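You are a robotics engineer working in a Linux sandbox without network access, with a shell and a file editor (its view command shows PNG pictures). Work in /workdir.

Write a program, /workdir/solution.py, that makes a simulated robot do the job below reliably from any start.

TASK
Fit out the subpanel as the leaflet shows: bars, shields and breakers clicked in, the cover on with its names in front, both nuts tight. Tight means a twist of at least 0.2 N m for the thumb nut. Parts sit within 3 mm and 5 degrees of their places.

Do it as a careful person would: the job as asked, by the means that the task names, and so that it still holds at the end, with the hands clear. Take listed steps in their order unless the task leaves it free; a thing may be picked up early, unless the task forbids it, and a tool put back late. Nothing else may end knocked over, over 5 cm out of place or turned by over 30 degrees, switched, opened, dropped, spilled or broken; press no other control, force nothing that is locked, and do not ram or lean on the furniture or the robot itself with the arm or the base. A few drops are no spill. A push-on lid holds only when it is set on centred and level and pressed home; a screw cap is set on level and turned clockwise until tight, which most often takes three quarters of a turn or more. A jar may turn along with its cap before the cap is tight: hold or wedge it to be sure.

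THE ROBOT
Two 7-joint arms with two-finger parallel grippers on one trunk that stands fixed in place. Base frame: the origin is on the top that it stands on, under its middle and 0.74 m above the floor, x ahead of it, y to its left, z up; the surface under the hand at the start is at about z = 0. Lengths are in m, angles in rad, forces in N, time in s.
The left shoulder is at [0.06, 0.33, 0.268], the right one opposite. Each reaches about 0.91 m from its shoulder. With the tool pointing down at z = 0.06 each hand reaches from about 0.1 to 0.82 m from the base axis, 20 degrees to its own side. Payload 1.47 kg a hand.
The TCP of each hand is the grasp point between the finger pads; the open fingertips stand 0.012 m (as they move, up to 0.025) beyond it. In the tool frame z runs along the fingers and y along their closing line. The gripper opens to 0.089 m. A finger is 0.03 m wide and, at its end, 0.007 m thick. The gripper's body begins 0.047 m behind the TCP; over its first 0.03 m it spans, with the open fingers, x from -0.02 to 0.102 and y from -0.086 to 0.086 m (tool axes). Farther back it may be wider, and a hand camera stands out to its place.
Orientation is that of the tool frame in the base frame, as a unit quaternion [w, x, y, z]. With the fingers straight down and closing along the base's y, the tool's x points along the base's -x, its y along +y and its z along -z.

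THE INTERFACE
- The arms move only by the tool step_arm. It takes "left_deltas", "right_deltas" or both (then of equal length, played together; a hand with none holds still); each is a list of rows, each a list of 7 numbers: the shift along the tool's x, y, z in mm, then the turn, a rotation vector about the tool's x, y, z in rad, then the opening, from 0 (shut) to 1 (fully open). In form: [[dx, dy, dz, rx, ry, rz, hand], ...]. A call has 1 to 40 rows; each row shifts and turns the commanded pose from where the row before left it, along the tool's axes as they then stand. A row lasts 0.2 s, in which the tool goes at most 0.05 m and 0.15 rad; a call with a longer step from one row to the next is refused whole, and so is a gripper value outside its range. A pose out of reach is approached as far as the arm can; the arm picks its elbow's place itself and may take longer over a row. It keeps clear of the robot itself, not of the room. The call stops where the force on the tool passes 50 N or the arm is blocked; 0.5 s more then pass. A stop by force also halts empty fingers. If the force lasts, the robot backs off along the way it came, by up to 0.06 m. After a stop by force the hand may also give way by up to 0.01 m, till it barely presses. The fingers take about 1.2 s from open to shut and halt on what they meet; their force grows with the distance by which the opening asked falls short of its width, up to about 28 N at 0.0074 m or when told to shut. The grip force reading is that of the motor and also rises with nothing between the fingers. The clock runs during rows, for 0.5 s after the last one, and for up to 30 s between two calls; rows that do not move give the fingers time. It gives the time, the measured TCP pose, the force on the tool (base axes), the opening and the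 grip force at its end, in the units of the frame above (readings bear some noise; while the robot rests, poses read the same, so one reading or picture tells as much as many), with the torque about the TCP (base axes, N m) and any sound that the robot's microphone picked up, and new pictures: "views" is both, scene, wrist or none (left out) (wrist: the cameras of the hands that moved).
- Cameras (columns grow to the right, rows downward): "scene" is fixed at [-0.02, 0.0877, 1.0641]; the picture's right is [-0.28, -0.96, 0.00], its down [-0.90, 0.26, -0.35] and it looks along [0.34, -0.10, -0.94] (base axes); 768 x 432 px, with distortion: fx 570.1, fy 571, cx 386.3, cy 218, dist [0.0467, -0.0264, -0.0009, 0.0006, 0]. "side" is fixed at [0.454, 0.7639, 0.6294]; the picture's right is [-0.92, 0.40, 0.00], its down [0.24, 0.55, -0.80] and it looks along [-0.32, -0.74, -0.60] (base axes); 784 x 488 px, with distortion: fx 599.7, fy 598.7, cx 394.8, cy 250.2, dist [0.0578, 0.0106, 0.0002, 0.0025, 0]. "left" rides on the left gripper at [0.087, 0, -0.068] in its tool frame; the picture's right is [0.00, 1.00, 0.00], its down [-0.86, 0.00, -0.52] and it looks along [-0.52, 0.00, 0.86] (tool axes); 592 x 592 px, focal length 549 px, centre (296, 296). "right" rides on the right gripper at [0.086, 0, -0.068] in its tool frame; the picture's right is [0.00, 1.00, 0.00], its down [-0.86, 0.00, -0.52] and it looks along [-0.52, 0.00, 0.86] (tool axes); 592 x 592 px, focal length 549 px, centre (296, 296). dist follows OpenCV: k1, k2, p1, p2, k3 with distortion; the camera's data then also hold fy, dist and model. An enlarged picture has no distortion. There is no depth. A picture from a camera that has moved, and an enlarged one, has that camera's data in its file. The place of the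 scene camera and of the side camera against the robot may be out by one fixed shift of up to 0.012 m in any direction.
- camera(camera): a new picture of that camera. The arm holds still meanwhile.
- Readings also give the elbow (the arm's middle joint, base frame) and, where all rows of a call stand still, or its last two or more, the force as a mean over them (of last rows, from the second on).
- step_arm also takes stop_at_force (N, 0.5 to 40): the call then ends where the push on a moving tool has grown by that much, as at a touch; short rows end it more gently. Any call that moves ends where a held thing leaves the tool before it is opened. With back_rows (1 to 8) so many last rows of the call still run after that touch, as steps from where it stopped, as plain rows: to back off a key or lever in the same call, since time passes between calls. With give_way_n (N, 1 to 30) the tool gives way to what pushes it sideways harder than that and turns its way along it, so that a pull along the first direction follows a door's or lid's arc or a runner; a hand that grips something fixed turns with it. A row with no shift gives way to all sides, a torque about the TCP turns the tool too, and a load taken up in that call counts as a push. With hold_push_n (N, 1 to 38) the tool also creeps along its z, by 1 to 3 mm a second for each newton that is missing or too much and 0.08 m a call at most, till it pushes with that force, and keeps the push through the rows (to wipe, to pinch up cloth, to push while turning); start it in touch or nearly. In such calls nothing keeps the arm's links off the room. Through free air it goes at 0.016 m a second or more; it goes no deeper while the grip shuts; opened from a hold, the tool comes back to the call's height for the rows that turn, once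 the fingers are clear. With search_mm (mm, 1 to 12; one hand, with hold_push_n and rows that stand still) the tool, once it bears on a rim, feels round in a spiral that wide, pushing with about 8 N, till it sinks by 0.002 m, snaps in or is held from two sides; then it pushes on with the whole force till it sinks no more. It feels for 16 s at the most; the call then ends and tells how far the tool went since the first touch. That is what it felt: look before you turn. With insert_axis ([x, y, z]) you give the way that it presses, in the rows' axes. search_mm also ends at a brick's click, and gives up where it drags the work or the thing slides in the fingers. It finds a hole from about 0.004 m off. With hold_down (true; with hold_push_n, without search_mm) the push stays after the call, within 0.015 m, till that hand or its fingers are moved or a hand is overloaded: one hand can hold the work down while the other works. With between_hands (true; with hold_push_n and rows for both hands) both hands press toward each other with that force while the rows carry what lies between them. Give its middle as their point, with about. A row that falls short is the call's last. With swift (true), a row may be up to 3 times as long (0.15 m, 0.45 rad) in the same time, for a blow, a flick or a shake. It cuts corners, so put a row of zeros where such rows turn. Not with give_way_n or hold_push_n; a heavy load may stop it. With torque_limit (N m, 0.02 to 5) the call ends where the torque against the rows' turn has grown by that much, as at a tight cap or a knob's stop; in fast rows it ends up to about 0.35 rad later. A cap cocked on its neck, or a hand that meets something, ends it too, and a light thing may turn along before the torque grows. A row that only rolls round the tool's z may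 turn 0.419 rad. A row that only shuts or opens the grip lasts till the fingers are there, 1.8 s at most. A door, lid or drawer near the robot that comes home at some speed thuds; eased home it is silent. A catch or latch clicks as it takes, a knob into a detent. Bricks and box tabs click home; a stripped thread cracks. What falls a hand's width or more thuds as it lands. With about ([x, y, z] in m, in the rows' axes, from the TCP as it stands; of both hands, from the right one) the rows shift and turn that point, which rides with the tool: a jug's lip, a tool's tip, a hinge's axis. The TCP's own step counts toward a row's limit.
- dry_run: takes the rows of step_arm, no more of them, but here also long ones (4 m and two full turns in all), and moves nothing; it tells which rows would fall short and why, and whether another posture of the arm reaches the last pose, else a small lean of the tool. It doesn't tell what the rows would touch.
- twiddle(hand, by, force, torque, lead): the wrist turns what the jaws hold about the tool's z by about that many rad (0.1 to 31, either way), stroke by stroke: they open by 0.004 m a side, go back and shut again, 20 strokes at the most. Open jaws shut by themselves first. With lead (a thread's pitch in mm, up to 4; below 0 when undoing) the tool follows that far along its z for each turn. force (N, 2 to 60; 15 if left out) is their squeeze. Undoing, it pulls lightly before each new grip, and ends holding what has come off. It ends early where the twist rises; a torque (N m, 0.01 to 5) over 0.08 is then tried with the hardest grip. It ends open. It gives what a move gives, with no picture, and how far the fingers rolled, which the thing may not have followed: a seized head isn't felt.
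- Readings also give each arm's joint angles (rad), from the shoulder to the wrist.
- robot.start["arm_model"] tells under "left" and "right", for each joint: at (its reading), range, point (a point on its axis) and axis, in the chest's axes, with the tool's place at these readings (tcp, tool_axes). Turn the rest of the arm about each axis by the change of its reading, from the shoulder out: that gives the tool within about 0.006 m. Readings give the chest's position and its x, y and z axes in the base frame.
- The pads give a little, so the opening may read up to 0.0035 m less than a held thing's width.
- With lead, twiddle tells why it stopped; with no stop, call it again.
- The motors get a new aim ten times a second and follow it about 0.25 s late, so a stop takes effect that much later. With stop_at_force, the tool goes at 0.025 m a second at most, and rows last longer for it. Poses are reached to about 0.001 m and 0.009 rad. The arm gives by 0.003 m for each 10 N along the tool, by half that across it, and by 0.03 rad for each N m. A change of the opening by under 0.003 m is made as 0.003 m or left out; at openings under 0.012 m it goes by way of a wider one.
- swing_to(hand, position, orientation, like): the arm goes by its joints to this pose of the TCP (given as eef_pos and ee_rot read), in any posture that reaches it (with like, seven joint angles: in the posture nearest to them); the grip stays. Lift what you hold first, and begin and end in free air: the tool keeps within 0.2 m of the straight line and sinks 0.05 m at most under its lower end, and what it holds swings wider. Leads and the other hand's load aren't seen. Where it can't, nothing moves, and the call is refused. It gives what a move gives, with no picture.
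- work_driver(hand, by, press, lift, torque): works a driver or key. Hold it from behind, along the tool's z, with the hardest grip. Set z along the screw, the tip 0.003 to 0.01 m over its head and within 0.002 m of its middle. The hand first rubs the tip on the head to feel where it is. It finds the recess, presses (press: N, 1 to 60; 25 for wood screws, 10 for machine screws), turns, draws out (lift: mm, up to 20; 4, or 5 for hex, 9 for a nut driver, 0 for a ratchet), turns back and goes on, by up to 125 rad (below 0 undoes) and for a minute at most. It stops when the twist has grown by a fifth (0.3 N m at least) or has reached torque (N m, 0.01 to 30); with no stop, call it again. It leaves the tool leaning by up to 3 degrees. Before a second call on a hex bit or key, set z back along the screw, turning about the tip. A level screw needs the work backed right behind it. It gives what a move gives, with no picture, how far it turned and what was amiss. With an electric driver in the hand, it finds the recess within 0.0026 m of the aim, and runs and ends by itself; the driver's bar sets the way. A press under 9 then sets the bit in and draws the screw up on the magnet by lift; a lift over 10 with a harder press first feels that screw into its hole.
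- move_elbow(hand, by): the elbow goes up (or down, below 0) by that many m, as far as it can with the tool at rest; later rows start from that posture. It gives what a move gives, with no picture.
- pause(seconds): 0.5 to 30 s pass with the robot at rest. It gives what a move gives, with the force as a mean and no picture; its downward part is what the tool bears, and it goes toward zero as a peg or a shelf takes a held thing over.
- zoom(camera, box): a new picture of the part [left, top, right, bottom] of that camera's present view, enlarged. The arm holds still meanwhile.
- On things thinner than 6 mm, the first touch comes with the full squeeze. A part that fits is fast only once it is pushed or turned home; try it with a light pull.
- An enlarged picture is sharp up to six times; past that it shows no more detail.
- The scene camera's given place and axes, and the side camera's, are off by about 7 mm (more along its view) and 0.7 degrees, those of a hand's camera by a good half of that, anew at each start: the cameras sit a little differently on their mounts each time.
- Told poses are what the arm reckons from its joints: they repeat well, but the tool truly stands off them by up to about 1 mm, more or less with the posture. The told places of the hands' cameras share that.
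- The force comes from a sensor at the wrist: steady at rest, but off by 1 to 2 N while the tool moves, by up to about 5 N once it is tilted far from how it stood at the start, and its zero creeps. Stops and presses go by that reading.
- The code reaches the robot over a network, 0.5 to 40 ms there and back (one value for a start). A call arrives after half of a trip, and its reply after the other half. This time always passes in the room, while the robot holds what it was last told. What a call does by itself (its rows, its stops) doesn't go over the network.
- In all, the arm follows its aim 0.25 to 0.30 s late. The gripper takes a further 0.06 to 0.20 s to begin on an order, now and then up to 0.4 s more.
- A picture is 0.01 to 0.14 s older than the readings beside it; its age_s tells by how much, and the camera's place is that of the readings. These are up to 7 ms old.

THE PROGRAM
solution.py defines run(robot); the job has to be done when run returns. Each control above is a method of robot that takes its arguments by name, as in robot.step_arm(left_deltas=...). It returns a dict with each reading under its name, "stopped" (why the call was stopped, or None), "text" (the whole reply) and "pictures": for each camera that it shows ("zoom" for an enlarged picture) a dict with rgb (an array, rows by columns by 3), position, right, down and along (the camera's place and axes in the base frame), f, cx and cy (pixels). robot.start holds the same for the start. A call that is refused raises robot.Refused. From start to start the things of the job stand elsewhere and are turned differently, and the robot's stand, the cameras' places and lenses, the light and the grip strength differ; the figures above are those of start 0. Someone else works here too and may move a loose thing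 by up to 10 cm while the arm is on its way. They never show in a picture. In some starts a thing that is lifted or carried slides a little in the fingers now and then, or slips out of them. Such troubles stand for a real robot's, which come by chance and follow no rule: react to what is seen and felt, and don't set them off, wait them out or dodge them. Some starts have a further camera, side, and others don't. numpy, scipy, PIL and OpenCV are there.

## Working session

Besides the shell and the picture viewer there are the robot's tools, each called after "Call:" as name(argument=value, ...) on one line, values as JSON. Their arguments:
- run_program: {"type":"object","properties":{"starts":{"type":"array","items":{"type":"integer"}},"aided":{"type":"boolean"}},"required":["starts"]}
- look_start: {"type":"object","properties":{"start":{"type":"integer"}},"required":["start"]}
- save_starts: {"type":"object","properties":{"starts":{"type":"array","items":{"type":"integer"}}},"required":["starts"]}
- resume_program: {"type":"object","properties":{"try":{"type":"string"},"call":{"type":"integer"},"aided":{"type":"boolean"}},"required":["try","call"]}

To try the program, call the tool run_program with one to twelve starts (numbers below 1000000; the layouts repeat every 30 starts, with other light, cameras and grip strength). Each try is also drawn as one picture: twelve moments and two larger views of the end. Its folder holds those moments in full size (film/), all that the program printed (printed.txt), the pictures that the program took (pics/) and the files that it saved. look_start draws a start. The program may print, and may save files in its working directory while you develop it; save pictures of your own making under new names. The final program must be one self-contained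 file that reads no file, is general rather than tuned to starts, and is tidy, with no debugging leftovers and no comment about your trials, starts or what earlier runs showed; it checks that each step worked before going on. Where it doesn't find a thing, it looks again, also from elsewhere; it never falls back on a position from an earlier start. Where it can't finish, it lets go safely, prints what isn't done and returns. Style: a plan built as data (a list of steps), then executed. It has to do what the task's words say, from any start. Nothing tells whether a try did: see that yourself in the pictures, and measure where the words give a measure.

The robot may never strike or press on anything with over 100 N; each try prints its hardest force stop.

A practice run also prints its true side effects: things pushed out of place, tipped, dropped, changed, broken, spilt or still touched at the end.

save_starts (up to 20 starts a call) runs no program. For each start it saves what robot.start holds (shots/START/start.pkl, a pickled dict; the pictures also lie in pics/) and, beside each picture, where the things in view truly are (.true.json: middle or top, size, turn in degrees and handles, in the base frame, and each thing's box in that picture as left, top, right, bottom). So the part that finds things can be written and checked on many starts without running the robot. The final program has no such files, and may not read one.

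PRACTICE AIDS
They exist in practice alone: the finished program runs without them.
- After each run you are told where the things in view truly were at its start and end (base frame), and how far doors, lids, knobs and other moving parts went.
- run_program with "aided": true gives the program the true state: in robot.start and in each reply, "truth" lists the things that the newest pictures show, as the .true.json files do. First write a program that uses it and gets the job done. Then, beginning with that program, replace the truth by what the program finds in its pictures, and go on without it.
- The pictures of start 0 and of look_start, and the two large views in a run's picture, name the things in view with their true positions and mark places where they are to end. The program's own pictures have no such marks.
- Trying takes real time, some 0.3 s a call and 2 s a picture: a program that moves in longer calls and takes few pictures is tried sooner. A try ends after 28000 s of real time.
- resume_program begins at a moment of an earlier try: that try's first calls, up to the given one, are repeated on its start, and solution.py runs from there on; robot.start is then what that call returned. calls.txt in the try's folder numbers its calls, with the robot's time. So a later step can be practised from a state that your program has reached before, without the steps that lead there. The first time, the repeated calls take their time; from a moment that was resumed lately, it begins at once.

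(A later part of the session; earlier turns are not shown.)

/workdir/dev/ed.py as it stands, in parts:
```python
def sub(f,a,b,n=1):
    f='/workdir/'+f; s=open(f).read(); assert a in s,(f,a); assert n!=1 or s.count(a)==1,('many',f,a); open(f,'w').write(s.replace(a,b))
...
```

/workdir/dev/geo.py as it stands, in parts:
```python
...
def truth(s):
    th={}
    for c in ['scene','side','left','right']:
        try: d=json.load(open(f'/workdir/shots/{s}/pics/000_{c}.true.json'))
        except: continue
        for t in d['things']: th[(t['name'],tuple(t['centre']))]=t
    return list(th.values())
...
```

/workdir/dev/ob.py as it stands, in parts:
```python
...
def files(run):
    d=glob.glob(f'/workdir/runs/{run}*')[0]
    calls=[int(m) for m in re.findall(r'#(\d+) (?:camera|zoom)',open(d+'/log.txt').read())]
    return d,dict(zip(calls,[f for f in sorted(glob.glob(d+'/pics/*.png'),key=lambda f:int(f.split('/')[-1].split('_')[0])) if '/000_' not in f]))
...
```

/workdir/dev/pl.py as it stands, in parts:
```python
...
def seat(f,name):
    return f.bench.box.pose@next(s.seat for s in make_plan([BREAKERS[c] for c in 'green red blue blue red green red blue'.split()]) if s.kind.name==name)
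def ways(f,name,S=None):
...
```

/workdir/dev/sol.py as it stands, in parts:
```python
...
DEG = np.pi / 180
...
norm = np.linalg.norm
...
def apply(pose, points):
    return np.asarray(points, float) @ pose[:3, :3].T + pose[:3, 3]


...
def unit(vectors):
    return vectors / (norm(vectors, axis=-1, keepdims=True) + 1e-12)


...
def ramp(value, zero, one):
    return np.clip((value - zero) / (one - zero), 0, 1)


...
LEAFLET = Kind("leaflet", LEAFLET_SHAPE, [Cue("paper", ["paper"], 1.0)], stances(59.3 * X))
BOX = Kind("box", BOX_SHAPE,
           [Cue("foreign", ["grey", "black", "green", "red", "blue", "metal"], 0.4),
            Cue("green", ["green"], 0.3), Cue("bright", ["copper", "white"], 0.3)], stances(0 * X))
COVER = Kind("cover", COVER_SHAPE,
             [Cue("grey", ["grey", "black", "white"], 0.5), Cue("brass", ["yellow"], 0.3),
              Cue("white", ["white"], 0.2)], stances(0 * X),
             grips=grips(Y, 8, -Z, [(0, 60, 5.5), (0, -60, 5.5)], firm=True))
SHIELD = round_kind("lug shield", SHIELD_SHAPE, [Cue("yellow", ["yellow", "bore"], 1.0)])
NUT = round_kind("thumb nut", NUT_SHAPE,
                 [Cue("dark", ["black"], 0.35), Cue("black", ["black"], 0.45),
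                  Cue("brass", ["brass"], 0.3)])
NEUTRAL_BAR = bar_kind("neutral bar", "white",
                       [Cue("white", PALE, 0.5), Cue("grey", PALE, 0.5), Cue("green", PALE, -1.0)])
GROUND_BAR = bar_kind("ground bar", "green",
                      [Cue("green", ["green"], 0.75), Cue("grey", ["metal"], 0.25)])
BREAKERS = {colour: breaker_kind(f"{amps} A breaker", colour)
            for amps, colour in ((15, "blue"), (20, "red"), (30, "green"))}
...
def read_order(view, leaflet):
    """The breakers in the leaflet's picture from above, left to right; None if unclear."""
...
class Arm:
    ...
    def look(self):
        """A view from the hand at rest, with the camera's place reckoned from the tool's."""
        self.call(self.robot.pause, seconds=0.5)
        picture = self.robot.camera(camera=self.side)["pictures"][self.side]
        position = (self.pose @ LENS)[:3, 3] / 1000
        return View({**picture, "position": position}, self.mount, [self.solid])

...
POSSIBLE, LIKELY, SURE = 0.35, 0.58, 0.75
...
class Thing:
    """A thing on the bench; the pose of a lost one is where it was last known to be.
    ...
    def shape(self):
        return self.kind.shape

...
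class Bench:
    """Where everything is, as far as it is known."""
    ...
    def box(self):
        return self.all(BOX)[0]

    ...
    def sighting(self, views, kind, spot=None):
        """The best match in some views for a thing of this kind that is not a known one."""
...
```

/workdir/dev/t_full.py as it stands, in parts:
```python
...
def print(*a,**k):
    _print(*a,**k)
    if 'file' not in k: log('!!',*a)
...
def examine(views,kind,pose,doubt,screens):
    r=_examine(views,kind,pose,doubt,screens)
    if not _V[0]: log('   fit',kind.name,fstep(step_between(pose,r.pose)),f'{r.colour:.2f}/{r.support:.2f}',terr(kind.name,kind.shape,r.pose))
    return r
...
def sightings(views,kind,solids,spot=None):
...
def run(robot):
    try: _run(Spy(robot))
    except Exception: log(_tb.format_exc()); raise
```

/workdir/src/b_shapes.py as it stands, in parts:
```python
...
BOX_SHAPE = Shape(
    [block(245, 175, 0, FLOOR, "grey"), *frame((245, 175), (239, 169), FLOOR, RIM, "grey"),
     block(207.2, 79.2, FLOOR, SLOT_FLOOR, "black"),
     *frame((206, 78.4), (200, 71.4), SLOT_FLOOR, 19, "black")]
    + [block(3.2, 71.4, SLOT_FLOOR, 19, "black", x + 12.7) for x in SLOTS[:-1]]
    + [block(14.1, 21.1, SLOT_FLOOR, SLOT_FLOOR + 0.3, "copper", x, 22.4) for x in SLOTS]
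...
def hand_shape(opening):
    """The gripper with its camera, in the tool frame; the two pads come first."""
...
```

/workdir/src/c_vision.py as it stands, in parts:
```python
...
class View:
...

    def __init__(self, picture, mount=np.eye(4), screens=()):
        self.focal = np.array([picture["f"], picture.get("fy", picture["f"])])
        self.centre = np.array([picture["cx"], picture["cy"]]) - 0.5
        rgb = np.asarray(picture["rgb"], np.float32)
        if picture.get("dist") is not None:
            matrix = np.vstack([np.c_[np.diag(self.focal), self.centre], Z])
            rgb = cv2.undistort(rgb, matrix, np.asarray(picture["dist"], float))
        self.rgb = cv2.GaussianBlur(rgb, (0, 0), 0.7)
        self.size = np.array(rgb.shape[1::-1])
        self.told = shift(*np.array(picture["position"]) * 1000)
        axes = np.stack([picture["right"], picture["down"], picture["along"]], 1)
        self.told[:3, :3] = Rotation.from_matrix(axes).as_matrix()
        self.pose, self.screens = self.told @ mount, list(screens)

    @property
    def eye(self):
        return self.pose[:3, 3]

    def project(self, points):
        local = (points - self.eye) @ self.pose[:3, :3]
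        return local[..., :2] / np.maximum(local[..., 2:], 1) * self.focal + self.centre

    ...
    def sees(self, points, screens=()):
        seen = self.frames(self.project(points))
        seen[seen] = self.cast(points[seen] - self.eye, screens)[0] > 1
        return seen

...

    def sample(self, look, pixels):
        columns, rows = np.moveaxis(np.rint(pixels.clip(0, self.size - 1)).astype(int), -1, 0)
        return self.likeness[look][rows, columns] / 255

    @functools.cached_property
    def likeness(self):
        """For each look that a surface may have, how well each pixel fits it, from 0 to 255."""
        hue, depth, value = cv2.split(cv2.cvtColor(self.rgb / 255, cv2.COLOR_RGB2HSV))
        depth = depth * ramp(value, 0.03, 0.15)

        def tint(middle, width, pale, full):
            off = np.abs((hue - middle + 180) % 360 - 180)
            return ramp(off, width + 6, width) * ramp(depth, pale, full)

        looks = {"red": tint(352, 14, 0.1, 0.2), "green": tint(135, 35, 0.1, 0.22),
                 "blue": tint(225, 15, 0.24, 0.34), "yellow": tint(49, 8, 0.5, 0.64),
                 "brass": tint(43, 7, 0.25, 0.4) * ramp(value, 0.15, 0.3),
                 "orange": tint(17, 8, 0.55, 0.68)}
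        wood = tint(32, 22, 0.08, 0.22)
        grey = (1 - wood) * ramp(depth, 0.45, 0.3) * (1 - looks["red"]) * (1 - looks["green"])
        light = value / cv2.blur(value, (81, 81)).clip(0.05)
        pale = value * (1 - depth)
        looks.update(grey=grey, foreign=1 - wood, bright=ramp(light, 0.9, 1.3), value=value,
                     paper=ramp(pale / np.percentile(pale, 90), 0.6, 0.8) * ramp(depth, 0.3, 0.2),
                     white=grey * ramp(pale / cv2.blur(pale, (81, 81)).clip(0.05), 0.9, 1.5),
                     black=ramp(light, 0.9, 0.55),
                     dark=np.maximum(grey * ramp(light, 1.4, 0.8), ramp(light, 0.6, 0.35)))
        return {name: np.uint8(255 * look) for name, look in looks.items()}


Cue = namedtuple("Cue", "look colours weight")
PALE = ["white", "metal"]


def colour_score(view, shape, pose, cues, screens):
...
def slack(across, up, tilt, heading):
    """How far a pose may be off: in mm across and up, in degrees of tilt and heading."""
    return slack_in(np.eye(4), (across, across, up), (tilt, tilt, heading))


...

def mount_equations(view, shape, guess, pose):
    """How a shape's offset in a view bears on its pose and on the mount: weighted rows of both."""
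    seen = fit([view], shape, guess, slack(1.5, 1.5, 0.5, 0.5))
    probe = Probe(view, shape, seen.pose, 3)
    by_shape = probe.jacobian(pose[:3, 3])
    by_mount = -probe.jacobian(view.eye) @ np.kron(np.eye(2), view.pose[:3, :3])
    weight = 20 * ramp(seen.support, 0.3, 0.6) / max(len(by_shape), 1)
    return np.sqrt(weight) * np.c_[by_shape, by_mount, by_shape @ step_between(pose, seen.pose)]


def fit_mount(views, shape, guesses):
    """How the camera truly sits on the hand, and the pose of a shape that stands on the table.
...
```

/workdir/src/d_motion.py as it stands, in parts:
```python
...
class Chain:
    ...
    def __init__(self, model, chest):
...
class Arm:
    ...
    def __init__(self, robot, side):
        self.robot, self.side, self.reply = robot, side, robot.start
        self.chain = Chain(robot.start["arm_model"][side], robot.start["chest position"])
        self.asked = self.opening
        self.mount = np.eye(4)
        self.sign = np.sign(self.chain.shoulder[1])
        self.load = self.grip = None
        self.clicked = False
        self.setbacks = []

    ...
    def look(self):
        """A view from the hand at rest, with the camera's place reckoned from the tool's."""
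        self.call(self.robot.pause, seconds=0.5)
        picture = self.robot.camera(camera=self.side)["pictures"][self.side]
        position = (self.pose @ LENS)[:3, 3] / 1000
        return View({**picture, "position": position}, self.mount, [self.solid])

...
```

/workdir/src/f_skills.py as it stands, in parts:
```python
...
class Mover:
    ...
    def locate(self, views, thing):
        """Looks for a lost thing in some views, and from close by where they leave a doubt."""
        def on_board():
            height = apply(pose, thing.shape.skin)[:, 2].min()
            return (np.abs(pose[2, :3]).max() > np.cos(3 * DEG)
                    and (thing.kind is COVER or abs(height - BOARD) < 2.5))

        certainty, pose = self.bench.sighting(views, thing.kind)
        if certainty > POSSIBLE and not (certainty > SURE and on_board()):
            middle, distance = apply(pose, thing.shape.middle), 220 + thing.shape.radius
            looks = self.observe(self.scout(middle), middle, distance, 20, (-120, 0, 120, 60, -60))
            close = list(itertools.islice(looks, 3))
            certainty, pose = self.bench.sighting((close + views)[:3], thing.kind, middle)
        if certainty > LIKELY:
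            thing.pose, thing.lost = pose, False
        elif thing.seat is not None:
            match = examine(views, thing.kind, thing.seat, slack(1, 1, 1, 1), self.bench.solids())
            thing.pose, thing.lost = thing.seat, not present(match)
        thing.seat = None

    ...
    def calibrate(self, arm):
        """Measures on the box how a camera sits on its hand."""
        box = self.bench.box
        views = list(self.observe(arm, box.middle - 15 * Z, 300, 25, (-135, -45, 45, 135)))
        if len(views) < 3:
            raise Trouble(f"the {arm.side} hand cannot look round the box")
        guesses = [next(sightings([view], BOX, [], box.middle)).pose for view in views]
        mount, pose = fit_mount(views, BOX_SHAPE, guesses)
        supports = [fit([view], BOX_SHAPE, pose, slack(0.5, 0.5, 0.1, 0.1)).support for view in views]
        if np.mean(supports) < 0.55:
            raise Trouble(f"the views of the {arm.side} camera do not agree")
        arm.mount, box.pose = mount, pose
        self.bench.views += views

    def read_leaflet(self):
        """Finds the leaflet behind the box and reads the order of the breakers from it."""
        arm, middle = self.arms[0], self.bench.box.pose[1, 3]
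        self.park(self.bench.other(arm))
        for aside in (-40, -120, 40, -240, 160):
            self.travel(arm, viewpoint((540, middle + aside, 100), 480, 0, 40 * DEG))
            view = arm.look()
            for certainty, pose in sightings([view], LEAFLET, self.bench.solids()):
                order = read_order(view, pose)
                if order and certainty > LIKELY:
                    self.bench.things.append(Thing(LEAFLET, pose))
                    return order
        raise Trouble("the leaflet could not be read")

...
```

```bash
cd /workdir; cat dev/ob.py dev/debug.py dev/t_full.py dev/build.sh dev/drop.sh dev/t_drop.py dev/lg.sh dev/cx.sh; ls runs
```

```text
from vt import *
import re
KINDS={k.name:k for k in (LEAFLET,BOX,COVER,SHIELD,NUT,NEUTRAL_BAR,GROUND_BAR,*BREAKERS.values())}
def files(run):
    d=glob.glob(f'/workdir/runs/{run}*')[0]
    calls=[int(m) for m in re.findall(r'#(\d+) (?:camera|zoom)',open(d+'/log.txt').read())]
    return d,dict(zip(calls,[f for f in sorted(glob.glob(d+'/pics/*.png'),key=lambda f:int(f.split('/')[-1].split('_')[0])) if '/000_' not in f]))
def load(run,calls=None):
    d,F=files(run); out={}
    for o in pickle.load(open(d+'/obs.pkl','rb')):
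        if (calls and o['call'] not in calls) or o['call'] not in F: continue
        op,p=o['hand'][o['side']=='right']
        v=View(dict(geo.pic(F[o['call']]),position=(p@LENS)[:3,3]/1000),o['mount'],[(hand_shape(round(op)),p)]); v.call=o['call']; v.o=o; v.tool=p
        v.things=[]
        for n,pose,lost in o['things']:
            t=Thing(KINDS[n],pose); t.lost=lost; v.things.append(t)
        for n,seat in o['done']: v.things[0].attach(Thing(KINDS[n],seat),seat)
        out[v.call]=v
    return out
def show(run,calls,out='/tmp/m.png',cols=3,size=None):
    d,F=files(run); ims=[cv2.imread(F[c]) for c in calls]
    if size: ims=[cv2.resize(i,(size,size),interpolation=cv2.INTER_AREA) for i in ims]
    for im,c in zip(ims,calls): cv2.putText(im,str(c),(5,20),0,0.7,(0,0,255),2)
    while len(ims)%cols: ims.append(0*ims[0])
    cv2.imwrite(out,np.vstack([np.hstack(ims[i:i+cols]) for i in range(0,len(ims),cols)]))
if __name__=='__main__':
    c=[int(a) for a in sys.argv[2:]]; show(sys.argv[1],c,cols=min(3,len(c)))


# ---- development harness
import pickle as _pk, time as _tm, traceback as _tb
np.set_printoptions(precision=2, suppress=True, linewidth=200)
_LOG = []
def log(*a):
    with open('log.txt', 'a') as f: print(*a, file=f)
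def fmt(p): return f"{p[:3,3].round(1)} r{(turn_of(p)/DEG).round(1)}"
def fstep(s): return f"{s[:3].round(2)} {(s[3:]/DEG).round(2)}"
class Spy:
    def __init__(s, r): s._r = r; s.start = r.start; s.Refused = r.Refused; s.n = 0; s.truth = r.start.get('truth')
    def __getattr__(s, name):
        fn = getattr(s._r, name)
        def call(**kw):
            s.n += 1
            try: r = fn(**kw)
            except s.Refused as e:
                log(f'  #{s.n} {name} REFUSED', e); raise
            if r.get('truth'): s.truth = r['truth']
            opt = {k: v for k, v in kw.items() if 'deltas' not in k and k not in ('position', 'orientation', 'like', 'insert_axis')}
            side = kw.get('hand') or ('left' if 'left_deltas' in kw else 'right')
            extra = {k: str(v).split('; the commanded')[0].replace('the force on the tool changed by as much as was asked','touch') for k, v in r.items() if v and not k.startswith(('left_', 'right_', 'chest')) and 'joints allow' not in k and 'stopped in' not in k and k not in ('text', 'truth', 'pictures', 'time_s', 'taken')}
            if side + '_eef_pos' in r:
                log(f"  #{s.n} {name[:5]} {side[0]} t{r['time_s']} p{(np.array(r[side+'_eef_pos'])*1000).round(1)} F{r[side+'_force']} M{r[side+'_torque']} o{r[side+'_opening']*1000:.1f}/{r[side+'_finger_force']} q{np.array(r[side+'_joint angles'])}", opt or '', extra or '')
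            else: log(f'  #{s.n} {name}', opt or '', extra or '')
            for p in r.get('pictures', {}).values(): p['call'] = s.n
            return r
        return call
NAMES={'subpanel box':'box','panel cover':'cover','lug shield':'lug shield','thumb nut':'thumb nut','neutral bar':'neutral bar','ground bar':'ground bar','fifteen amp breaker':'15 A breaker','twenty amp breaker':'20 A breaker','thirty amp breaker':'30 A breaker'}
OBS=[]; _W=[]
_print=print
def print(*a,**k):
    _print(*a,**k)
    if 'file' not in k: log('!!',*a)
def terr(name,shape,pose):
    T=[t for t in (_W[0].robot.truth or []) if NAMES.get(t['name'])==name]; c=apply(pose,shape.middle)
    if not T: return ''
    t=min(T,key=lambda t:norm(np.array(t['centre'])*1000-c)); return f"ERR {(c-np.array(t['centre'])*1000).round(1)} tilt {t['tilt']}/{np.arccos(np.clip(pose[2,2],-1,1))/DEG:.0f}"
def wrap_(cls,name,before=None,after=None):
    fn=getattr(cls,name)
    def w(self,*a,**k):
        t0=_tm.process_time(); x=before(self,*a,**k) if before else None
        r=fn(self,*a,**k)
        if after: after(self,r,x,_tm.process_time()-t0,*a,**k)
        return r
    setattr(cls,name,w)
def _lk(s,v,x,t): v.call=s.robot.n; v.hand=[(a.opening,a.pose) for a in _W[0].arms]; OBS.append(dict(call=v.call,side=s.side,mount=s.mount,hand=v.hand,things=[(t.kind.name,t.pose,t.lost) for t in _W[0].bench.things],done=list(_DONE))); _pk.dump(OBS,open('obs.pkl','wb'))
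_DONE=[]; _V=[0]
wrap_(Arm,'look',after=_lk)
wrap_(Thing,'attach',lambda s,p,seat:_DONE.append((p.kind.name,seat)))
wrap_(Mover,'__init__',after=lambda s,*a:_W.append(s))
wrap_(Fitter,'carry_out',lambda s,step:log('==',step.title,f'cpu {_tm.process_time():.0f}'))
_examine=examine
def examine(views,kind,pose,doubt,screens):
    r=_examine(views,kind,pose,doubt,screens)
    if not _V[0]: log('   fit',kind.name,fstep(step_between(pose,r.pose)),f'{r.colour:.2f}/{r.support:.2f}',terr(kind.name,kind.shape,r.pose))
    return r
_sightings=sightings
def sightings(views,kind,solids,spot=None):
    g=_sightings(views,kind,solids,spot)
    while True:
        _V[0]+=1; q=next(g,None)
        if q: m=_examine(views,kind,q.pose,slack(.1,.1,.1,.1),solids)
        _V[0]-=1
        if q is None: return
        log('   seen',kind.name,[v.call for v in views],f'{q.certainty:.2f} {m.colour:.2f}/{m.support:.2f}',apply(q.pose,kind.shape.middle).round().astype(int),terr(kind.name,kind.shape,q.pose))
        yield q
wrap_(Mover,'locate',after=lambda s,r,x,t,v,q:log('   found' if not q.lost else '   still lost',q.kind.name,q.middle.round(1),terr(q.kind.name,q.shape,q.pose)))
wrap_(Bench,'verify',lambda s,v:[t for t in s.things if not t.lost],lambda s,r,x,t,v:[log('   missing',q.kind.name) for q in x if q.lost])
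wrap_(Handler,'take',lambda s,arm,th,g,tool:log('  take',arm.side,th.kind.name,th.middle.round(),'w',g.width,'dir',g.tool[:3,2].round(2),f'cpu {_tm.process_time():.0f}'))
wrap_(Handler,'hand_over',lambda s,g,t,p:log('  hand_over',fmt(p)))
wrap_(Handler,'set_down',lambda s,*a:log('  set_down'))
wrap_(Mover,'survey',after=lambda s,r,x,t:log('survey',f'{t:.0f}s',[k.name[:2] for k in r],[fmt(a.mount) for a in s.arms]))
_run=run
def run(robot):
    try: _run(Spy(robot))
    except Exception: log(_tb.format_exc()); raise
#!/bin/bash
cd /workdir; cat src/*.py > solution.py
if [ -n "$1" ]; then cat dev/debug.py dev/t_$1.py >> solution.py; fi
cat src/*.py > dev/sol.py; python3 -c "import ast;ast.parse(open('solution.py').read())"
#!/bin/bash
cd /workdir/dev; (cat t_full.py; sed "s/DROP=%s/DROP=$1/" inject.py) > t_drop.py; ./build.sh drop
NAMES={'subpanel box':'box','panel cover':'cover','lug shield':'lug shield','thumb nut':'thumb nut','neutral bar':'neutral bar','ground bar':'ground bar','fifteen amp breaker':'15 A breaker','twenty amp breaker':'20 A breaker','thirty amp breaker':'30 A breaker'}
OBS=[]; _W=[]
_print=print
def print(*a,**k):
    _print(*a,**k)
    if 'file' not in k: log('!!',*a)
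def terr(name,shape,pose):
    T=[t for t in (_W[0].robot.truth or []) if NAMES.get(t['name'])==name]; c=apply(pose,shape.middle)
    if not T: return ''
    t=min(T,key=lambda t:norm(np.array(t['centre'])*1000-c)); return f"ERR {(c-np.array(t['centre'])*1000).round(1)} tilt {t['tilt']}/{np.arccos(np.clip(pose[2,2],-1,1))/DEG:.0f}"
def wrap_(cls,name,before=None,after=None):
    fn=getattr(cls,name)
    def w(self,*a,**k):
        t0=_tm.process_time(); x=before(self,*a,**k) if before else None
        r=fn(self,*a,**k)
        if after: after(self,r,x,_tm.process_time()-t0,*a,**k)
        return r
    setattr(cls,name,w)
def _lk(s,v,x,t): v.call=s.robot.n; v.hand=[(a.opening,a.pose) for a in _W[0].arms]; OBS.append(dict(call=v.call,side=s.side,mount=s.mount,hand=v.hand,things=[(t.kind.name,t.pose,t.lost) for t in _W[0].bench.things],done=list(_DONE))); _pk.dump(OBS,open('obs.pkl','wb'))
_DONE=[]; _V=[0]
wrap_(Arm,'look',after=_lk)
wrap_(Thing,'attach',lambda s,p,seat:_DONE.append((p.kind.name,seat)))
wrap_(Mover,'__init__',after=lambda s,*a:_W.append(s))
wrap_(Fitter,'carry_out',lambda s,step:log('==',step.title,f'cpu {_tm.process_time():.0f}'))
_examine=examine
def examine(views,kind,pose,doubt,screens):
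    r=_examine(views,kind,pose,doubt,screens)
    if not _V[0]: log('   fit',kind.name,fstep(step_between(pose,r.pose)),f'{r.colour:.2f}/{r.support:.2f}',terr(kind.name,kind.shape,r.pose))
    return r
_sightings=sightings
def sightings(views,kind,solids,spot=None):
    g=_sightings(views,kind,solids,spot)
    while True:
        _V[0]+=1; q=next(g,None)
        if q: m=_examine(views,kind,q.pose,slack(.1,.1,.1,.1),solids)
        _V[0]-=1
        if q is None: return
        log('   seen',kind.name,[v.call for v in views],f'{q.certainty:.2f} {m.colour:.2f}/{m.support:.2f}',apply(q.pose,kind.shape.middle).round().astype(int),terr(kind.name,kind.shape,q.pose))
        yield q
wrap_(Mover,'locate',after=lambda s,r,x,t,v,q:log('   found' if not q.lost else '   still lost',q.kind.name,q.middle.round(1),terr(q.kind.name,q.shape,q.pose)))
wrap_(Bench,'verify',lambda s,v:[t for t in s.things if not t.lost],lambda s,r,x,t,v:[log('   missing',q.kind.name) for q in x if q.lost])
wrap_(Handler,'take',lambda s,arm,th,g,tool:log('  take',arm.side,th.kind.name,th.middle.round(),'w',g.width,'dir',g.tool[:3,2].round(2),f'cpu {_tm.process_time():.0f}'))
wrap_(Handler,'hand_over',lambda s,g,t,p:log('  hand_over',fmt(p)))
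wrap_(Handler,'set_down',lambda s,*a:log('  set_down'))
wrap_(Mover,'survey',after=lambda s,r,x,t:log('survey',f'{t:.0f}s',[k.name[:2] for k in r],[fmt(a.mount) for a in s.arms]))
_run=run
def run(robot):
    try: _run(Spy(robot))
    except Exception: log(_tb.format_exc()); raise

DROP=0.8
_rng=np.random.default_rng(); _clock=[None]
def _due(arm,dt):
    """share of this move after which to drop, or None"""
    if not arm.load or all(a.load for a in _W[0].arms) or arm.asked: return None
    if _clock[0] is None: return None
    _clock[0]-=dt
    if _clock[0]>0: return None
    share=1+_clock[0]/dt; _clock[0]=None; return share
def _drop(arm):
    w=min(1,(arm.opening+6)/FULL_OPENING); v=_rng.normal(size=3)*(2,2,0)*(arm.pose[2,3]>110)
    log('  DROP',arm.load.kind.name,apply(arm.pose@inverse(arm.grip.tool),arm.load.shape.middle).round())
    _play(arm,[[*v,0,0,0,w]]*3); _play(arm,[[0,0,0,0,0,0,0]]*2)
    return 'injected drop'
_play=Arm.play
def play(self,rows,**o):
    if 'hold_push_n' in o or len(rows)<2: return _play(self,rows,**o)
    share=_due(self,0.2*len(rows)*(0.3 if 'stop_at_force' in o else 1))
    if share is None: return _play(self,rows,**o)
    return _play(self,rows[:int(share*len(rows))+1],**o) or _drop(self)
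Arm.play=play
_swing=Arm.swing_to
def swing_to(self,goal,joints):
    share=_due(self,3)
    if share is None: return _swing(self,goal,joints)
    q=self.joints+share*(joints-self.joints); _swing(self,self.chain.forward(q[None])[0][0],q)
    return _drop(self)
Arm.swing_to=swing_to
wrap_(Fitter,'carry_out',lambda s,step:_clock.__setitem__(0,_rng.uniform(0.3,6.5) if _rng.random()<DROP else None))
#!/bin/bash
# events of a run
for d in /workdir/runs/$1*; do echo "##### $d"; sed -n '/^survey/,$p' $d/log.txt | grep -E "${2:-DROP|!!|seen|lost|missing|Error|  File}" | sed 's/ the commanded.*//; s/the force on the tool changed by as much as was asked/touch/; s/  */ /g; s/breaker/br/g' | cut -c1-${3:-150}; done
#!/bin/bash
# cx.sh RUN PATTERN before after [nth] [width]
f=$(ls /workdir/runs/$1*/log.txt|head -1); n=$(grep -n "$2" $f | sed -n "${5:-1}p" | cut -d: -f1); sed -n "$((n-$3)),$((n+$4))p" $f | sed "s/ q\[[^]]*\]//; s/ M\[[^]]*\]//; s/{'hand': '[a-z]*'}//; s/{'camera': '[a-z]*'}//; s/  */ /g; s/ the commanded.*//; s/ t[0-9.]* / /" | cut -c1-${6:-200}; echo ...
003_start0
004_start0
005_start0
006_start1
006_start2
007_start16
008_start16
009_start16
010_start16
011_start1
012_start1
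013_start1
014_start1
015_start1
016_start1
017_start0
017_start3
018_start0
018_start3
018_start9
019_start9
020_start10
020_start12
020_start15
020_start2
020_start5
020_start9
021_start15
021_start22
021_start28
021_start9
022_start31
022_start39
022_start45
023_start39
023_start4
023_start6
023_start7
024_start39
025_start39
026_start39
027_start4
028_start11
028_start13
028_start14
028_start8
```

```bash
cd /workdir/dev; time python3 q.py
```

```text
start2 l  94 104  29 |  99  99  80 |  98 103  15 |  95 104  53 |  99  99  54 |
start5 l  99 102  35 | 102  97  84 | 103 101  21 |  99 102  55 | 105  95  47 |
start10 l  93 107  35 |  98 101  84 |  97 106  21 |  94 107  50 | nan nan nan |
start10 r  96 105  32 | 100  99  80 |  99 104  19 |  96 104  42 | nan nan nan |
start12 l  94 101  34 |  99  97  85 |  98 100  20 |  95 101  50 |  99  96  47 |
start9 l  93 104  44 |  99 100  97 |  96 103  28 |  94 104  64 |  99  99  64 |
start15 l  95 101  36 | 100  97  89 | 100 100  18 |  96 101  59 | 100  98  67 |
start22 l  97 105  33 | 100  99  80 | 100 105  21 |  97 105  45 | 103  98  40 |
start28 l  98 105  43 | 102  99  76 | 102 105  27 |  98 105  58 | 102 101  67 |
start39 l  94 104  40 |  98  99  92 |  98 103  27 |  95 104  57 |  99 100  55 |
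start4 l  94 104  35 |  99  99  81 |  98 104  21 |  95 104  51 |  99 100  50 |
start6 l  99  97  51 | 102  93  89 | 103  96  30 |  99  98  70 | 104  93  63 |
start7 l  95 101  36 | 100  95  77 |  99  99  19 |  96 100  53 | nan nan nan |
start8 l  94 112  41 |  98 105  75 |  97 111  25 |  94 111  56 |  99 105  52 |
start8 r  91 111  35 |  97 103  42 |  94 110  22 |  92 109  40 | nan nan nan |
start11 l  96 105  32 | 100  98  56 | 101 103  18 |  97 104  54 | nan nan nan |
start11 r  95 106  24 | 102  96  27 |  99 105  14 |  96 103  41 | nan nan nan |
start13 l 108  96  35 | 110  92  79 | 113  94  21 | 107  96  53 | 111  93  57 |
start14 l  97 100  39 | 101  95  73 | 100  98  21 |  97 100  52 | 100  97  52 |
[0.96 1.04 0.36 1.   0.98 0.76 1.   1.03 0.21 0.96 1.03 0.53 1.01 0.98 0.55]
[0.03 0.04 0.06 0.03 0.03 0.17 0.04 0.04 0.04 0.03 0.03 0.07 0.03 0.03 0.08]
real	1m29.713s
user	2m54.153s
sys	0m0.658s
```

```bash
cd /workdir/dev; python3 - <<'E'
from ed import *
sub('src/c_vision.py','''    def __init__(self, picture, mount=np.eye(4), screens=()):''','''    def __init__(self, picture, mount, screens, balance=1.0):''')
sub('src/c_vision.py','''        self.pose, self.screens = self.told @ mount, list(screens)
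''','''        self.pose, self.screens, self.balance = self.told @ mount, screens, balance
''')
sub('src/c_vision.py','''    def sample(self, look, pixels):
        columns, rows = np.moveaxis(np.rint(pixels.clip(0, self.size - 1)).astype(int), -1, 0)
        return self.likeness[look][rows, columns] / 255
''','''    def index(self, pixels):
        columns, rows = np.moveaxis(np.rint(pixels.clip(0, self.size - 1)).astype(int), -1, 0)
        return rows, columns

    def sample(self, look, pixels):
        return self.likeness[look][self.index(pixels)] / 255
''')
sub('src/c_vision.py','''        hue, depth, value = cv2.split(cv2.cvtColor(self.rgb / 255, cv2.COLOR_RGB2HSV))
        depth = depth * ramp(value, 0.03, 0.15)
''','''        balanced = self.rgb * np.float32(self.balance / 255)
        hue, depth, value = cv2.split(cv2.cvtColor(balanced, cv2.COLOR_RGB2HSV))
        depth, value = depth * ramp(value, 0.03, 0.15), value.clip(0, 1)
''')
sub('src/c_vision.py','''def mount_equations(''','''def white_balance(views, box):
    """The gains for red, green and blue with which the floor of the box shows its own grey."""
    points, normals, colours = BOX_SHAPE.patches
    floor = apply(box, points[(colours == "grey") & (normals[:, 2] > 0)]) + 2 * Z
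    seen = [view.rgb[view.index(view.project(floor))][view.sees(floor, [(BOX_SHAPE, box)])]
            for view in views]
    return unit(BOX_GREY) / np.median(unit(np.vstack([BOX_GREY, *seen])), axis=0)


def mount_equations(''')
sub('src/c_vision.py','''PALE = ["white", "metal"]
''','''PALE = ["white", "metal"]
BOX_GREY = np.array([0.96, 1.0, 1.04])
''')
sub('src/d_motion.py','''        self.mount = np.eye(4)
''','''        self.mount, self.balance = np.eye(4), np.ones(3)
''')
sub('src/d_motion.py','''self.mount, [self.solid])''','''self.mount, [self.solid], self.balance)''')
E
cat vt.py | head -30; grep -n "seen\|found\|lost" ../runs/028_start13/log.txt | head -50 | cut -c1-140; grep -h "seen leaflet" ../runs/02*/log.txt | head -5
```

```text
import sys; sys.path.insert(0,'/workdir/dev')
from sol import *
import pickle, geo, time, glob
from montage import montage
np.set_printoptions(precision=2, suppress=True, linewidth=200)
def fmt(p): return f"{p[:3,3].round(1)} r{(turn_of(p)/DEG).round(2)}"
def fstep(s): return f"{s[:3].round(2)} {(s[3:]/DEG).round(2)}"
def data(run): return pickle.load(open(glob.glob(f'/workdir/runs/{run}/data.pkl')[0],'rb'))
def mkview(d,mount=np.eye(4)): return View(d['pic'],mount,[(hand_shape(round(d['opening'])),d['tool'])] if 'tool' in d else [])
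def overlay(view,items,z=2,crop=None):
    im=cv2.resize(view.rgb[...,::-1].clip(0,255).astype(np.uint8),None,fx=z,fy=z,interpolation=cv2.INTER_CUBIC); allp=[]
    for shape,pose in items:
        p=Probe(view,shape,pose,5,[i for i in items if i[1] is not pose])
        if not len(p.points): continue
        off,w=p.match(np.zeros(len(p.points)),0.8); allp.append(p.pixels)
        for q,k in zip(p.pixels,w): cv2.circle(im,tuple(int(a) for a in np.rint(((q+.5)*z-.5)*16)),12,(0,255,255) if k>0.25 else (255,0,255),-1,cv2.LINE_AA,4)
    if crop:
        c=(view.project(apply(items[0][1],items[0][0].middle))*z); im=cv2.getRectSubPix(im,(crop,crop),tuple(map(float,c)))
    return im
def true_box(s):
    t=[t for t in geo.truth(s%30) if t['name']=='subpanel box'][0]
    return shift(t['centre'][0]*1000,t['centre'][1]*1000,0)@turn(Z*t['yaw']*DEG)
11:   seen box [7] 0.82 0.79/0.70 [333  40  30] ERR [ 5.3  0.5 -5.6] tilt 0/0
15:   seen leaflet [13] 0.77 0.54/0.82 [584   9 132] 
28:   seen box [16] 0.86 0.81/0.80 [333  37  31] ERR [ 4.5 -2.7 -5. ] tilt 0/1
29:   seen box [19] 0.85 0.77/0.79 [330  45  31] ERR [ 2.4  5.  -4.9] tilt 0/0
30:   seen box [22] 0.86 0.80/0.80 [322  42  31] ERR [-5.6  2.3 -5.2] tilt 0/1
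31:   seen box [25] 0.83 0.70/0.81 [325  35  31] ERR [-3.2 -5.2 -4.9] tilt 0/0
38:   seen cover [28, 31] 0.86 0.68/0.94 [365 313  36] ERR [-0.4 -0.4 -1. ] tilt 0/0
39:   found cover [364.6 312.6  36. ] ERR [-0.4 -0.4 -1. ] tilt 0/0
40:   seen ground bar [28, 31] 0.67 0.41/0.75 [219 367  19] ERR [-0.6  0.4 -1.1] tilt 0/0
41:   seen ground bar [28, 31] 0.32 0.23/0.70 [570 340  28] ERR [349.5 -26.9   8.3] tilt 0/63
42:   seen ground bar [28, 31] 0.33 0.21/0.80 [526 341 103] ERR [305.8 -25.9  83.2] tilt 0/109
43:   seen ground bar [28, 31] 0.21 0.16/0.47 [223 353  31] ERR [  3.5 -14.2  11.2] tilt 0/0
56:   seen ground bar [35, 39, 43] 0.76 0.52/0.83 [219 367  19] ERR [-0.6  0.4 -0.8] tilt 0/0
57:   found ground bar [219.4 367.4  19.2] ERR [-0.6  0.4 -0.8] tilt 0/0
58:   seen neutral bar [28, 31] 0.00 0.59/0.22 [354 425  20] ERR [134.4 167.5   0.4] tilt 0/87
59:   seen neutral bar [28, 31] 0.00 0.60/0.05 [380 200  22] ERR [159.5 -57.4   2. ] tilt 0/90
60:   seen neutral bar [28, 31] 0.00 0.54/0.00 [401 228  21] ERR [180.8 -28.7   1. ] tilt 0/93
61:   seen neutral bar [28, 31] 0.00 0.44/0.00 [401 253  24] ERR [181.3  -3.9   3.9] tilt 0/106
62:   still lost neutral bar [290.  329.8  10.5] ERR [70.  72.8 -9.5] tilt 0/0
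72:   seen neutral bar [47, 50] 0.00 0.00/0.49 [366 197  22] ERR [146.  -59.6   1.7] tilt 0/90
73:   seen neutral bar [47, 50] 0.00 0.51/0.00 [401 256  23] ERR [181.5  -0.7   3.1] tilt 0/92
74:   seen neutral bar [47, 50] 0.00 0.49/0.00 [288 319  21] ERR [68.4 62.3  1.3] tilt 0/91
75:   seen neutral bar [47, 50] 0.00 0.62/0.12 [390 430  17] ERR [170.4 173.   -2.8] tilt 0/144
76:   still lost neutral bar [290.  329.8  10.5] ERR [70.  72.8 -9.5] tilt 0/0
84:   seen neutral bar [53, 56] 0.47 0.53/0.33 [363 426  22] ERR [143.5 169.    1.6] tilt 0/89
85:   seen neutral bar [53, 56] 0.00 0.43/0.02 [399 290  24] ERR [179.4  33.4   4. ] tilt 0/90
86:   seen neutral bar [53, 56] 0.00 0.36/0.21 [390 322  81] ERR [170.5  65.4  60.6] tilt 0/90
87:   seen neutral bar [53, 56] 0.30 0.70/0.12 [400 274  23] ERR [180.4  17.4   2.7] tilt 0/85
97:   seen neutral bar [59, 62, 65] 0.00 0.54/0.11 [374 425  24] ERR [154.3 167.9   4.1] tilt 0/90
98:   still lost neutral bar [290.  329.8  10.5] ERR [70.  72.8 -9.5] tilt 0/0
106:   seen neutral bar [68, 71] 0.47 0.61/0.48 [285 305  24] ERR [65.5 48.5  4.5] tilt 0/99
107:   seen neutral bar [68, 71] 0.53 0.57/0.73 [286 341  20] ERR [66.  83.7 -0.1] tilt 0/98
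108:   seen neutral bar [68, 71] 0.00 0.32/0.28 [279 296  78] ERR [59.4 38.6 58.5] tilt 0/90
109:   seen neutral bar [68, 71] 0.00 0.18/0.11 [281 123  11] ERR [  61.4 -134.1   -9.2] tilt 0/6
119:   seen neutral bar [74, 77, 80] 0.33 0.53/0.49 [281 328  18] ERR [61.3 71.1 -1.7] tilt 0/176
120:   still lost neutral bar [290.  329.8  10.5] ERR [70.  72.8 -9.5] tilt 0/0
129:   seen neutral bar [83, 87] 0.00 0.29/0.20 [312 347  66] ERR [91.8 90.2 46.3] tilt 0/90
130:   seen neutral bar [83, 87] 0.62 0.75/0.98 [286 339  23] ERR [66.1 82.3  2.5] tilt 0/109
131:   seen neutral bar [83, 87] 0.06 0.00/0.46 [443 260  20] ERR [223.    2.5  -0.2] tilt 0/88
132:   seen neutral bar [83, 87] 0.22 0.64/0.00 [354 425  23] ERR [133.8 168.3   2.7] tilt 0/90
143:   seen neutral bar [91, 94, 97] 0.00 0.15/0.59 [281 336  15] ERR [60.7 78.7 -5.2] tilt 0/174
144:   still lost neutral bar [290.  329.8  10.5] ERR [70.  72.8 -9.5] tilt 0/0
152:   seen neutral bar [100, 103] 0.27 0.14/0.57 [-17 719  48] ERR [-237.   462.1   28. ] tilt 0/56
153:   seen neutral bar [100, 103] 0.29 0.21/0.72 [  4 698  58] ERR [-215.6  440.6   38.3] tilt 0/150
154:   seen neutral bar [100, 103] 0.10 0.68/0.00 [311 424  22] ERR [ 91.1 167.4   2.3] tilt 0/90
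155:   seen neutral bar [100, 103] 0.40 0.62/0.56 [286 330  22] ERR [65.7 73.   1.9] tilt 0/98
165:   seen neutral bar [106, 109, 112] 0.24 0.39/0.45 [287 316  22] ERR [66.5 58.8  2.3] tilt 0/90
166:   still lost neutral bar [290.  329.8  10.5] ERR [70.  72.8 -9.5] tilt 0/0
174:   seen neutral bar [115, 119] 0.00 0.57/0.04 [371 422  24] ERR [151.3 165.1   3.8] tilt 0/90
175:   seen neutral bar [115, 119] 0.00 0.49/0.02 [408 423  25] ERR [188.1 165.8   5.3] tilt 0/90
   seen leaflet [10] 0.82 0.66/0.82 [587 109 138] 
   seen leaflet [10] 0.79 0.64/0.77 [595   5 132] 
   seen leaflet [9] 0.79 0.62/0.79 [585 -87 139] 
   seen leaflet [10] 0.82 0.66/0.85 [599 -82 134] 
   seen leaflet [10] 0.83 0.66/0.87 [589 -85 138] 
```

```bash
cd /workdir/dev; grep -n "balance" ../src/*.py; python3 - <<'E'
from ed import *
sub('src/f_skills.py','''            if certainty > LIKELY:
                box.pose, box.lost = pose, False
                return box''','''            if certainty > LIKELY:
                box.pose, box.lost = pose, False
                return box''')
E
cat ed.py; sed -n 1,60p geo.py
```

```text
../src/c_vision.py:6:    def __init__(self, picture, mount, screens, balance=1.0):
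../src/c_vision.py:18:        self.pose, self.screens, self.balance = self.told @ mount, screens, balance
../src/c_vision.py:93:        balanced = self.rgb * np.float32(self.balance / 255)
../src/c_vision.py:94:        hue, depth, value = cv2.split(cv2.cvtColor(balanced, cv2.COLOR_RGB2HSV))
../src/c_vision.py:247:def white_balance(views, box):
../src/d_motion.py:82:        self.mount, self.balance = np.eye(4), np.ones(3)
../src/d_motion.py:123:        return View({**picture, "position": position}, self.mount, [self.solid], self.balance)
def sub(f,a,b,n=1):
    f='/workdir/'+f; s=open(f).read(); assert a in s,(f,a); assert n!=1 or s.count(a)==1,('many',f,a); open(f,'w').write(s.replace(a,b))
def between(f,a,z,b):
    f='/workdir/'+f; s=open(f).read(); i=s.index(a); j=s.index(z,i) if z else len(s); open(f,'w').write(s[:i]+b+s[j:])
import numpy as np, cv2, pickle, json
def project(c,P):
    P=np.asarray(P,float)-c['position']
    z=P@np.asarray(c['along']); x=P@np.asarray(c['right'])/z; y=P@np.asarray(c['down'])/z
    if c.get('dist') is not None:
        k1,k2,p1,p2,k3=c['dist']; r2=x*x+y*y; k=1+r2*(k1+r2*(k2+r2*k3))
        x,y=x*k+2*p1*x*y+p2*(r2+2*x*x),y*k+p1*(r2+2*y*y)+2*p2*x*y
    return np.stack([c['cx']+c['f']*x,c['cy']+c.get('fy',c['f'])*y],-1)
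def plane(c,o,u,v,w,h):
    i,j=np.meshgrid(np.arange(w),np.arange(h))
    P=np.asarray(o)+i[...,None]*np.asarray(u)+j[...,None]*np.asarray(v)
    uv=(project(c,P)-0.5).astype(np.float32)
    return cv2.remap(c['rgb'],uv[...,0],uv[...,1],cv2.INTER_LINEAR)
def start(s): return pickle.load(open(f'/workdir/shots/{s}/start.pkl','rb'))
def truth(s):
    th={}
    for c in ['scene','side','left','right']:
        try: d=json.load(open(f'/workdir/shots/{s}/pics/000_{c}.true.json'))
        except: continue
        for t in d['things']: th[(t['name'],tuple(t['centre']))]=t
    return list(th.values())
def pic(path):
    path=path.replace('.png','')
    c=json.load(open(path+'.json'))
    for k in ('position','right','down','along'): c[k]=np.array(c[k])
    c['rgb']=cv2.imread(path+'.png')[...,::-1].copy(); return c
```

```bash
cd /workdir/dev; python3 - <<'E'
from ed import *
sub('src/c_vision.py','''    """The gains for red, green and blue with which the floor of the box shows its own grey."""''','''    """Sets and gives the gains for red, green and blue that show the box's floor in its grey."""''')
sub('src/c_vision.py','''    return unit(BOX_GREY) / np.median(unit(np.vstack([BOX_GREY, *seen])), axis=0)
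''','''    balance = unit(BOX_GREY) / np.median(unit(np.vstack([BOX_GREY, *seen])), axis=0)
    for view in views:
        view.balance = balance
    return balance
''')
sub('src/f_skills.py','''        guesses = [next(sightings([view], BOX''','''        arm.balance = white_balance(views, box.pose)
        guesses = [next(sightings([view], BOX''')
sub('src/f_skills.py','''"""Measures on the box how a camera sits on its hand."""''','''"""Measures on the box how a camera sits on its hand and how it tints colours."""''')
sub('src/f_skills.py','''            view = arm.look()
            for certainty, pose in sightings([view], LEAFLET''','''            view = arm.look()
            white_balance([view], self.bench.box.pose)
            for certainty, pose in sightings([view], LEAFLET''')
sub('dev/debug.py','mount=s.mount,','mount=s.mount,balance=s.balance,') if 'mount=s.mount,' in open('debug.py').read() else None
sub('dev/t_full.py','mount=s.mount,','mount=s.mount,balance=s.balance,')
sub('dev/ob.py',"[(hand_shape(round(op)),p)]); v.call","[(hand_shape(round(op)),p)],o.get('balance',1.0)); v.call")
E
./build.sh full
cat > tf.py <<'E'
from ob import *
import os
RUNS=['020_start2','020_start5','020_start10','020_start12','021_start9','021_start15','021_start22','021_start28','023_start39','023_start4','023_start6','023_start7','028_start8','028_start11','028_start13','028_start14']
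NAMES={'subpanel box':'box','panel cover':'cover','lug shield':'lug shield','thumb nut':'thumb nut','neutral bar':'neutral bar','ground bar':'ground bar','fifteen amp breaker':'15 A breaker','twenty amp breaker':'20 A breaker','thirty amp breaker':'30 A breaker'}
def err(s,kind,pose):
    T=[t for t in geo.truth(s%30) if NAMES.get(t['name'])==kind.name]; c=apply(pose,kind.shape.middle)
    t=min(T,key=lambda t:norm(np.array(t['centre'])*1000-c)); return norm(c-np.array(t['centre'])*1000), abs(t['tilt']-np.arccos(np.clip(pose[2,2],-1,1))/DEG)
class FA:
    load=None
    def __init__(s,y): s.chain=type('c',(),dict(shoulder=np.array([60,y,268.])))
names=lambda v:[t.kind.name+'?'*t.lost for t in v.things]
CAST=np.array(eval(os.environ.get('CAST','1,1,1')),np.float32); SIDES=os.environ.get('SIDES','left right').split()
def test(run):
    s=int(run.split('start')[1]); d,F=files(run); V=load(run,[c for c in sorted(F) if c<(52 if run<'028' else 90)]); t0=time.time()
    for v in V.values(): v.rgb=(v.rgb*CAST).clip(0,255)
    B=Bench([FA(330),FA(-330)]); out=run[9:]+' '
    lv=[v for v in V.values() if 'leaflet?' in names(v) or names(v)==['box']][-1]
    out+=f"box {B.sighting([V[min(V)]],BOX).certainty:.2f}"
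    for side in SIDES:
        cal=[v for v in V.values() if v.o['side']==side and 'leaflet' in names(v) and not any(t.lost for t in v.things) and len(v.things)<=5][-4:]
        if not cal: continue
        bal=white_balance(cal,cal[0].things[0].pose)
        G=[next(sightings([v],BOX,[],v.things[0].middle)) for v in cal]
        mount,box=fit_mount(cal,BOX_SHAPE,[g.pose for g in G])
        out+=f" | wb{(bal*100).round().astype(int)} cal {min(g.certainty for g in G):.2f}/{examine(cal,BOX,box,slack(.2,.2,.05,.05),[]).support:.2f} "
        if side=='left':
            b2=white_balance([lv],cal[0].things[0].pose)
            B.things.append(Thing(BOX,box)); q=B.sighting([lv],LEAFLET); o=read_order(lv,q.pose); B.things.append(Thing(LEAFLET,q.pose))
            out+=f"d{np.abs(b2-bal).max()*100:.0f} lf {q.certainty:.2f} {'' if o and ''.join(k.name[0] for k in o)=='32112321' else 'BADORDER'}"
        vs=[v for v in V.values() if v.o['side']==side and ('cover?' in names(v) or 'thumb nut?' in names(v))][:2]
        for v in vs: v.pose=v.told@mount; v.balance=bal
        for kind in [COVER,GROUND_BAR,NEUTRAL_BAR] if side=='left' else [BREAKERS[c] for c in 'green red blue blue red green red blue'.split()]+2*[SHIELD,NUT]:
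            q=B.sighting(vs,kind)
            if q.pose is None: out+=' NONE'; continue
            e,tl=err(s,kind,q.pose); B.things.append(Thing(kind,q.pose))
            out+=f" {q.certainty*100:.0f}"+(f"BAD{kind.name[:2]}{e:.0f},{tl:.0f}" if e>4 or (tl>8 and not (kind is NUT and tl>172)) else '')
    print(out.replace('0.','.'),flush=True)
if __name__=='__main__':
    from multiprocessing import Pool
    cv2.setNumThreads(1)
    with Pool(2) as p: p.map(test,sys.argv[1:] or RUNS,1)
E
time OMP_NUM_THREADS=1 OPENBLAS_NUM_THREADS=1 python3 tf.py
```

```text
2 box .86 | wb[102  99  99] cal .87/.80 d1 lf .80  95 84 88 | wb[102 100  99] cal .86/.79  79 91 86 90 83 82 84 86 91 94 89 87
5 box .89 | wb[ 97 100 102] cal .89/.82 d0 lf .72 BADORDER 94 86 86 | wb[ 98 100 102] cal .87/.74  86 84 87 88BAD154,0 85 78 85 86 87 84 88 79
10 box .88 | wb[103 100  97] cal .87/.78 d1 lf .82  95 88 86 | wb[101 100  99] cal .85/.74  84 86 87 82 79 76 78 79 86 87 88 76
12 box .86 | wb[100  99 101] cal .85/.74 d0 lf .76  92 78 85 | wb[ 97  99 104] cal .83/.66  77 85 87 89 83 74 82 81 86 86 87 84
9 box .88 | wb[102  99  99] cal .89/.83 d1 lf .73  90 84 87 | wb[102  99  99] cal .88/.76  80 88 90 90 82 80 79 87 90 91 90 92
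15 box .84 | wb[100  99 101] cal .87/.72 d0 lf .81  94 79 84 | wb[102  99  99] cal .88/.79  87 91 93 86 81 85 81 86 90 89 88 82
22 box .86 | wb[100 101  99] cal .85/.73 d1 lf .79  94 90 77 | wb[ 99 100 101] cal .89/.81  83 90 86 87 86 81 82 89 87 87 89 89
28 box .87 | wb[ 99 101 100] cal .84/.72 d1 lf .77  94 91BADgr1,15 87BADne2,170 | wb[101 101  98] cal .84/.74  79 89 90 81 84 75 82 83 86 90 83 87
39 box .89 | wb[102 100  99] cal .89/.82 d1 lf .82  95 84 87 | wb[ 97  99 104] cal .87/.76  79 87 88 88 81 78 78 85 89 91 90 91
4 box .87 | wb[102 100  99] cal .85/.60 d0 lf .75  92 84 83BADne5,0 | wb[101 100  99] cal .85/.72  75 84 78 86 82 74 80 80 85 83 81 76
6 box .88 | wb[ 96  99 105] cal .84/.80 d0 lf .77  86 88 82BADne7,0 | wb[ 97  98 104] cal .87/.82  83 89 88 84 85 80 81 80 89 84 86 82
7 box .82 | wb[ 99  99 102] cal .86/.78 d0 lf .77  94 80 93 | wb[ 99  99 102] cal .86/.76  87 82 82 82 79 84 79 84 89 86 80 78
8 box .89 | wb[105 102  95] cal .88/.80 d0 lf .81  95 93 88BADne3,169 | wb[107 101  94] cal .87/.80  79 87 90 87 88 77 86 82 89 92 90 89
13 box .82 | wb[ 90 101 110] cal .87/.80 d0 lf .71  95 78 85
11 box .86 | wb[100 100 100] cal .86/.77 d0 lf .83  95 79 92 | wb[102 100  98] cal .83/.70  78 83 83 83 84 74 83 84 88 91 86 87
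14 box .85 | wb[ 99  99 102] cal .86/.80 d0 lf .81  93 81 86 | wb[100  99 101] cal .85/.76  79 86 90 79 83 76 81 76BAD157,0 88 83 80 79
real	7m11.591s
user	13m12.311s
sys	0m12.853s
```

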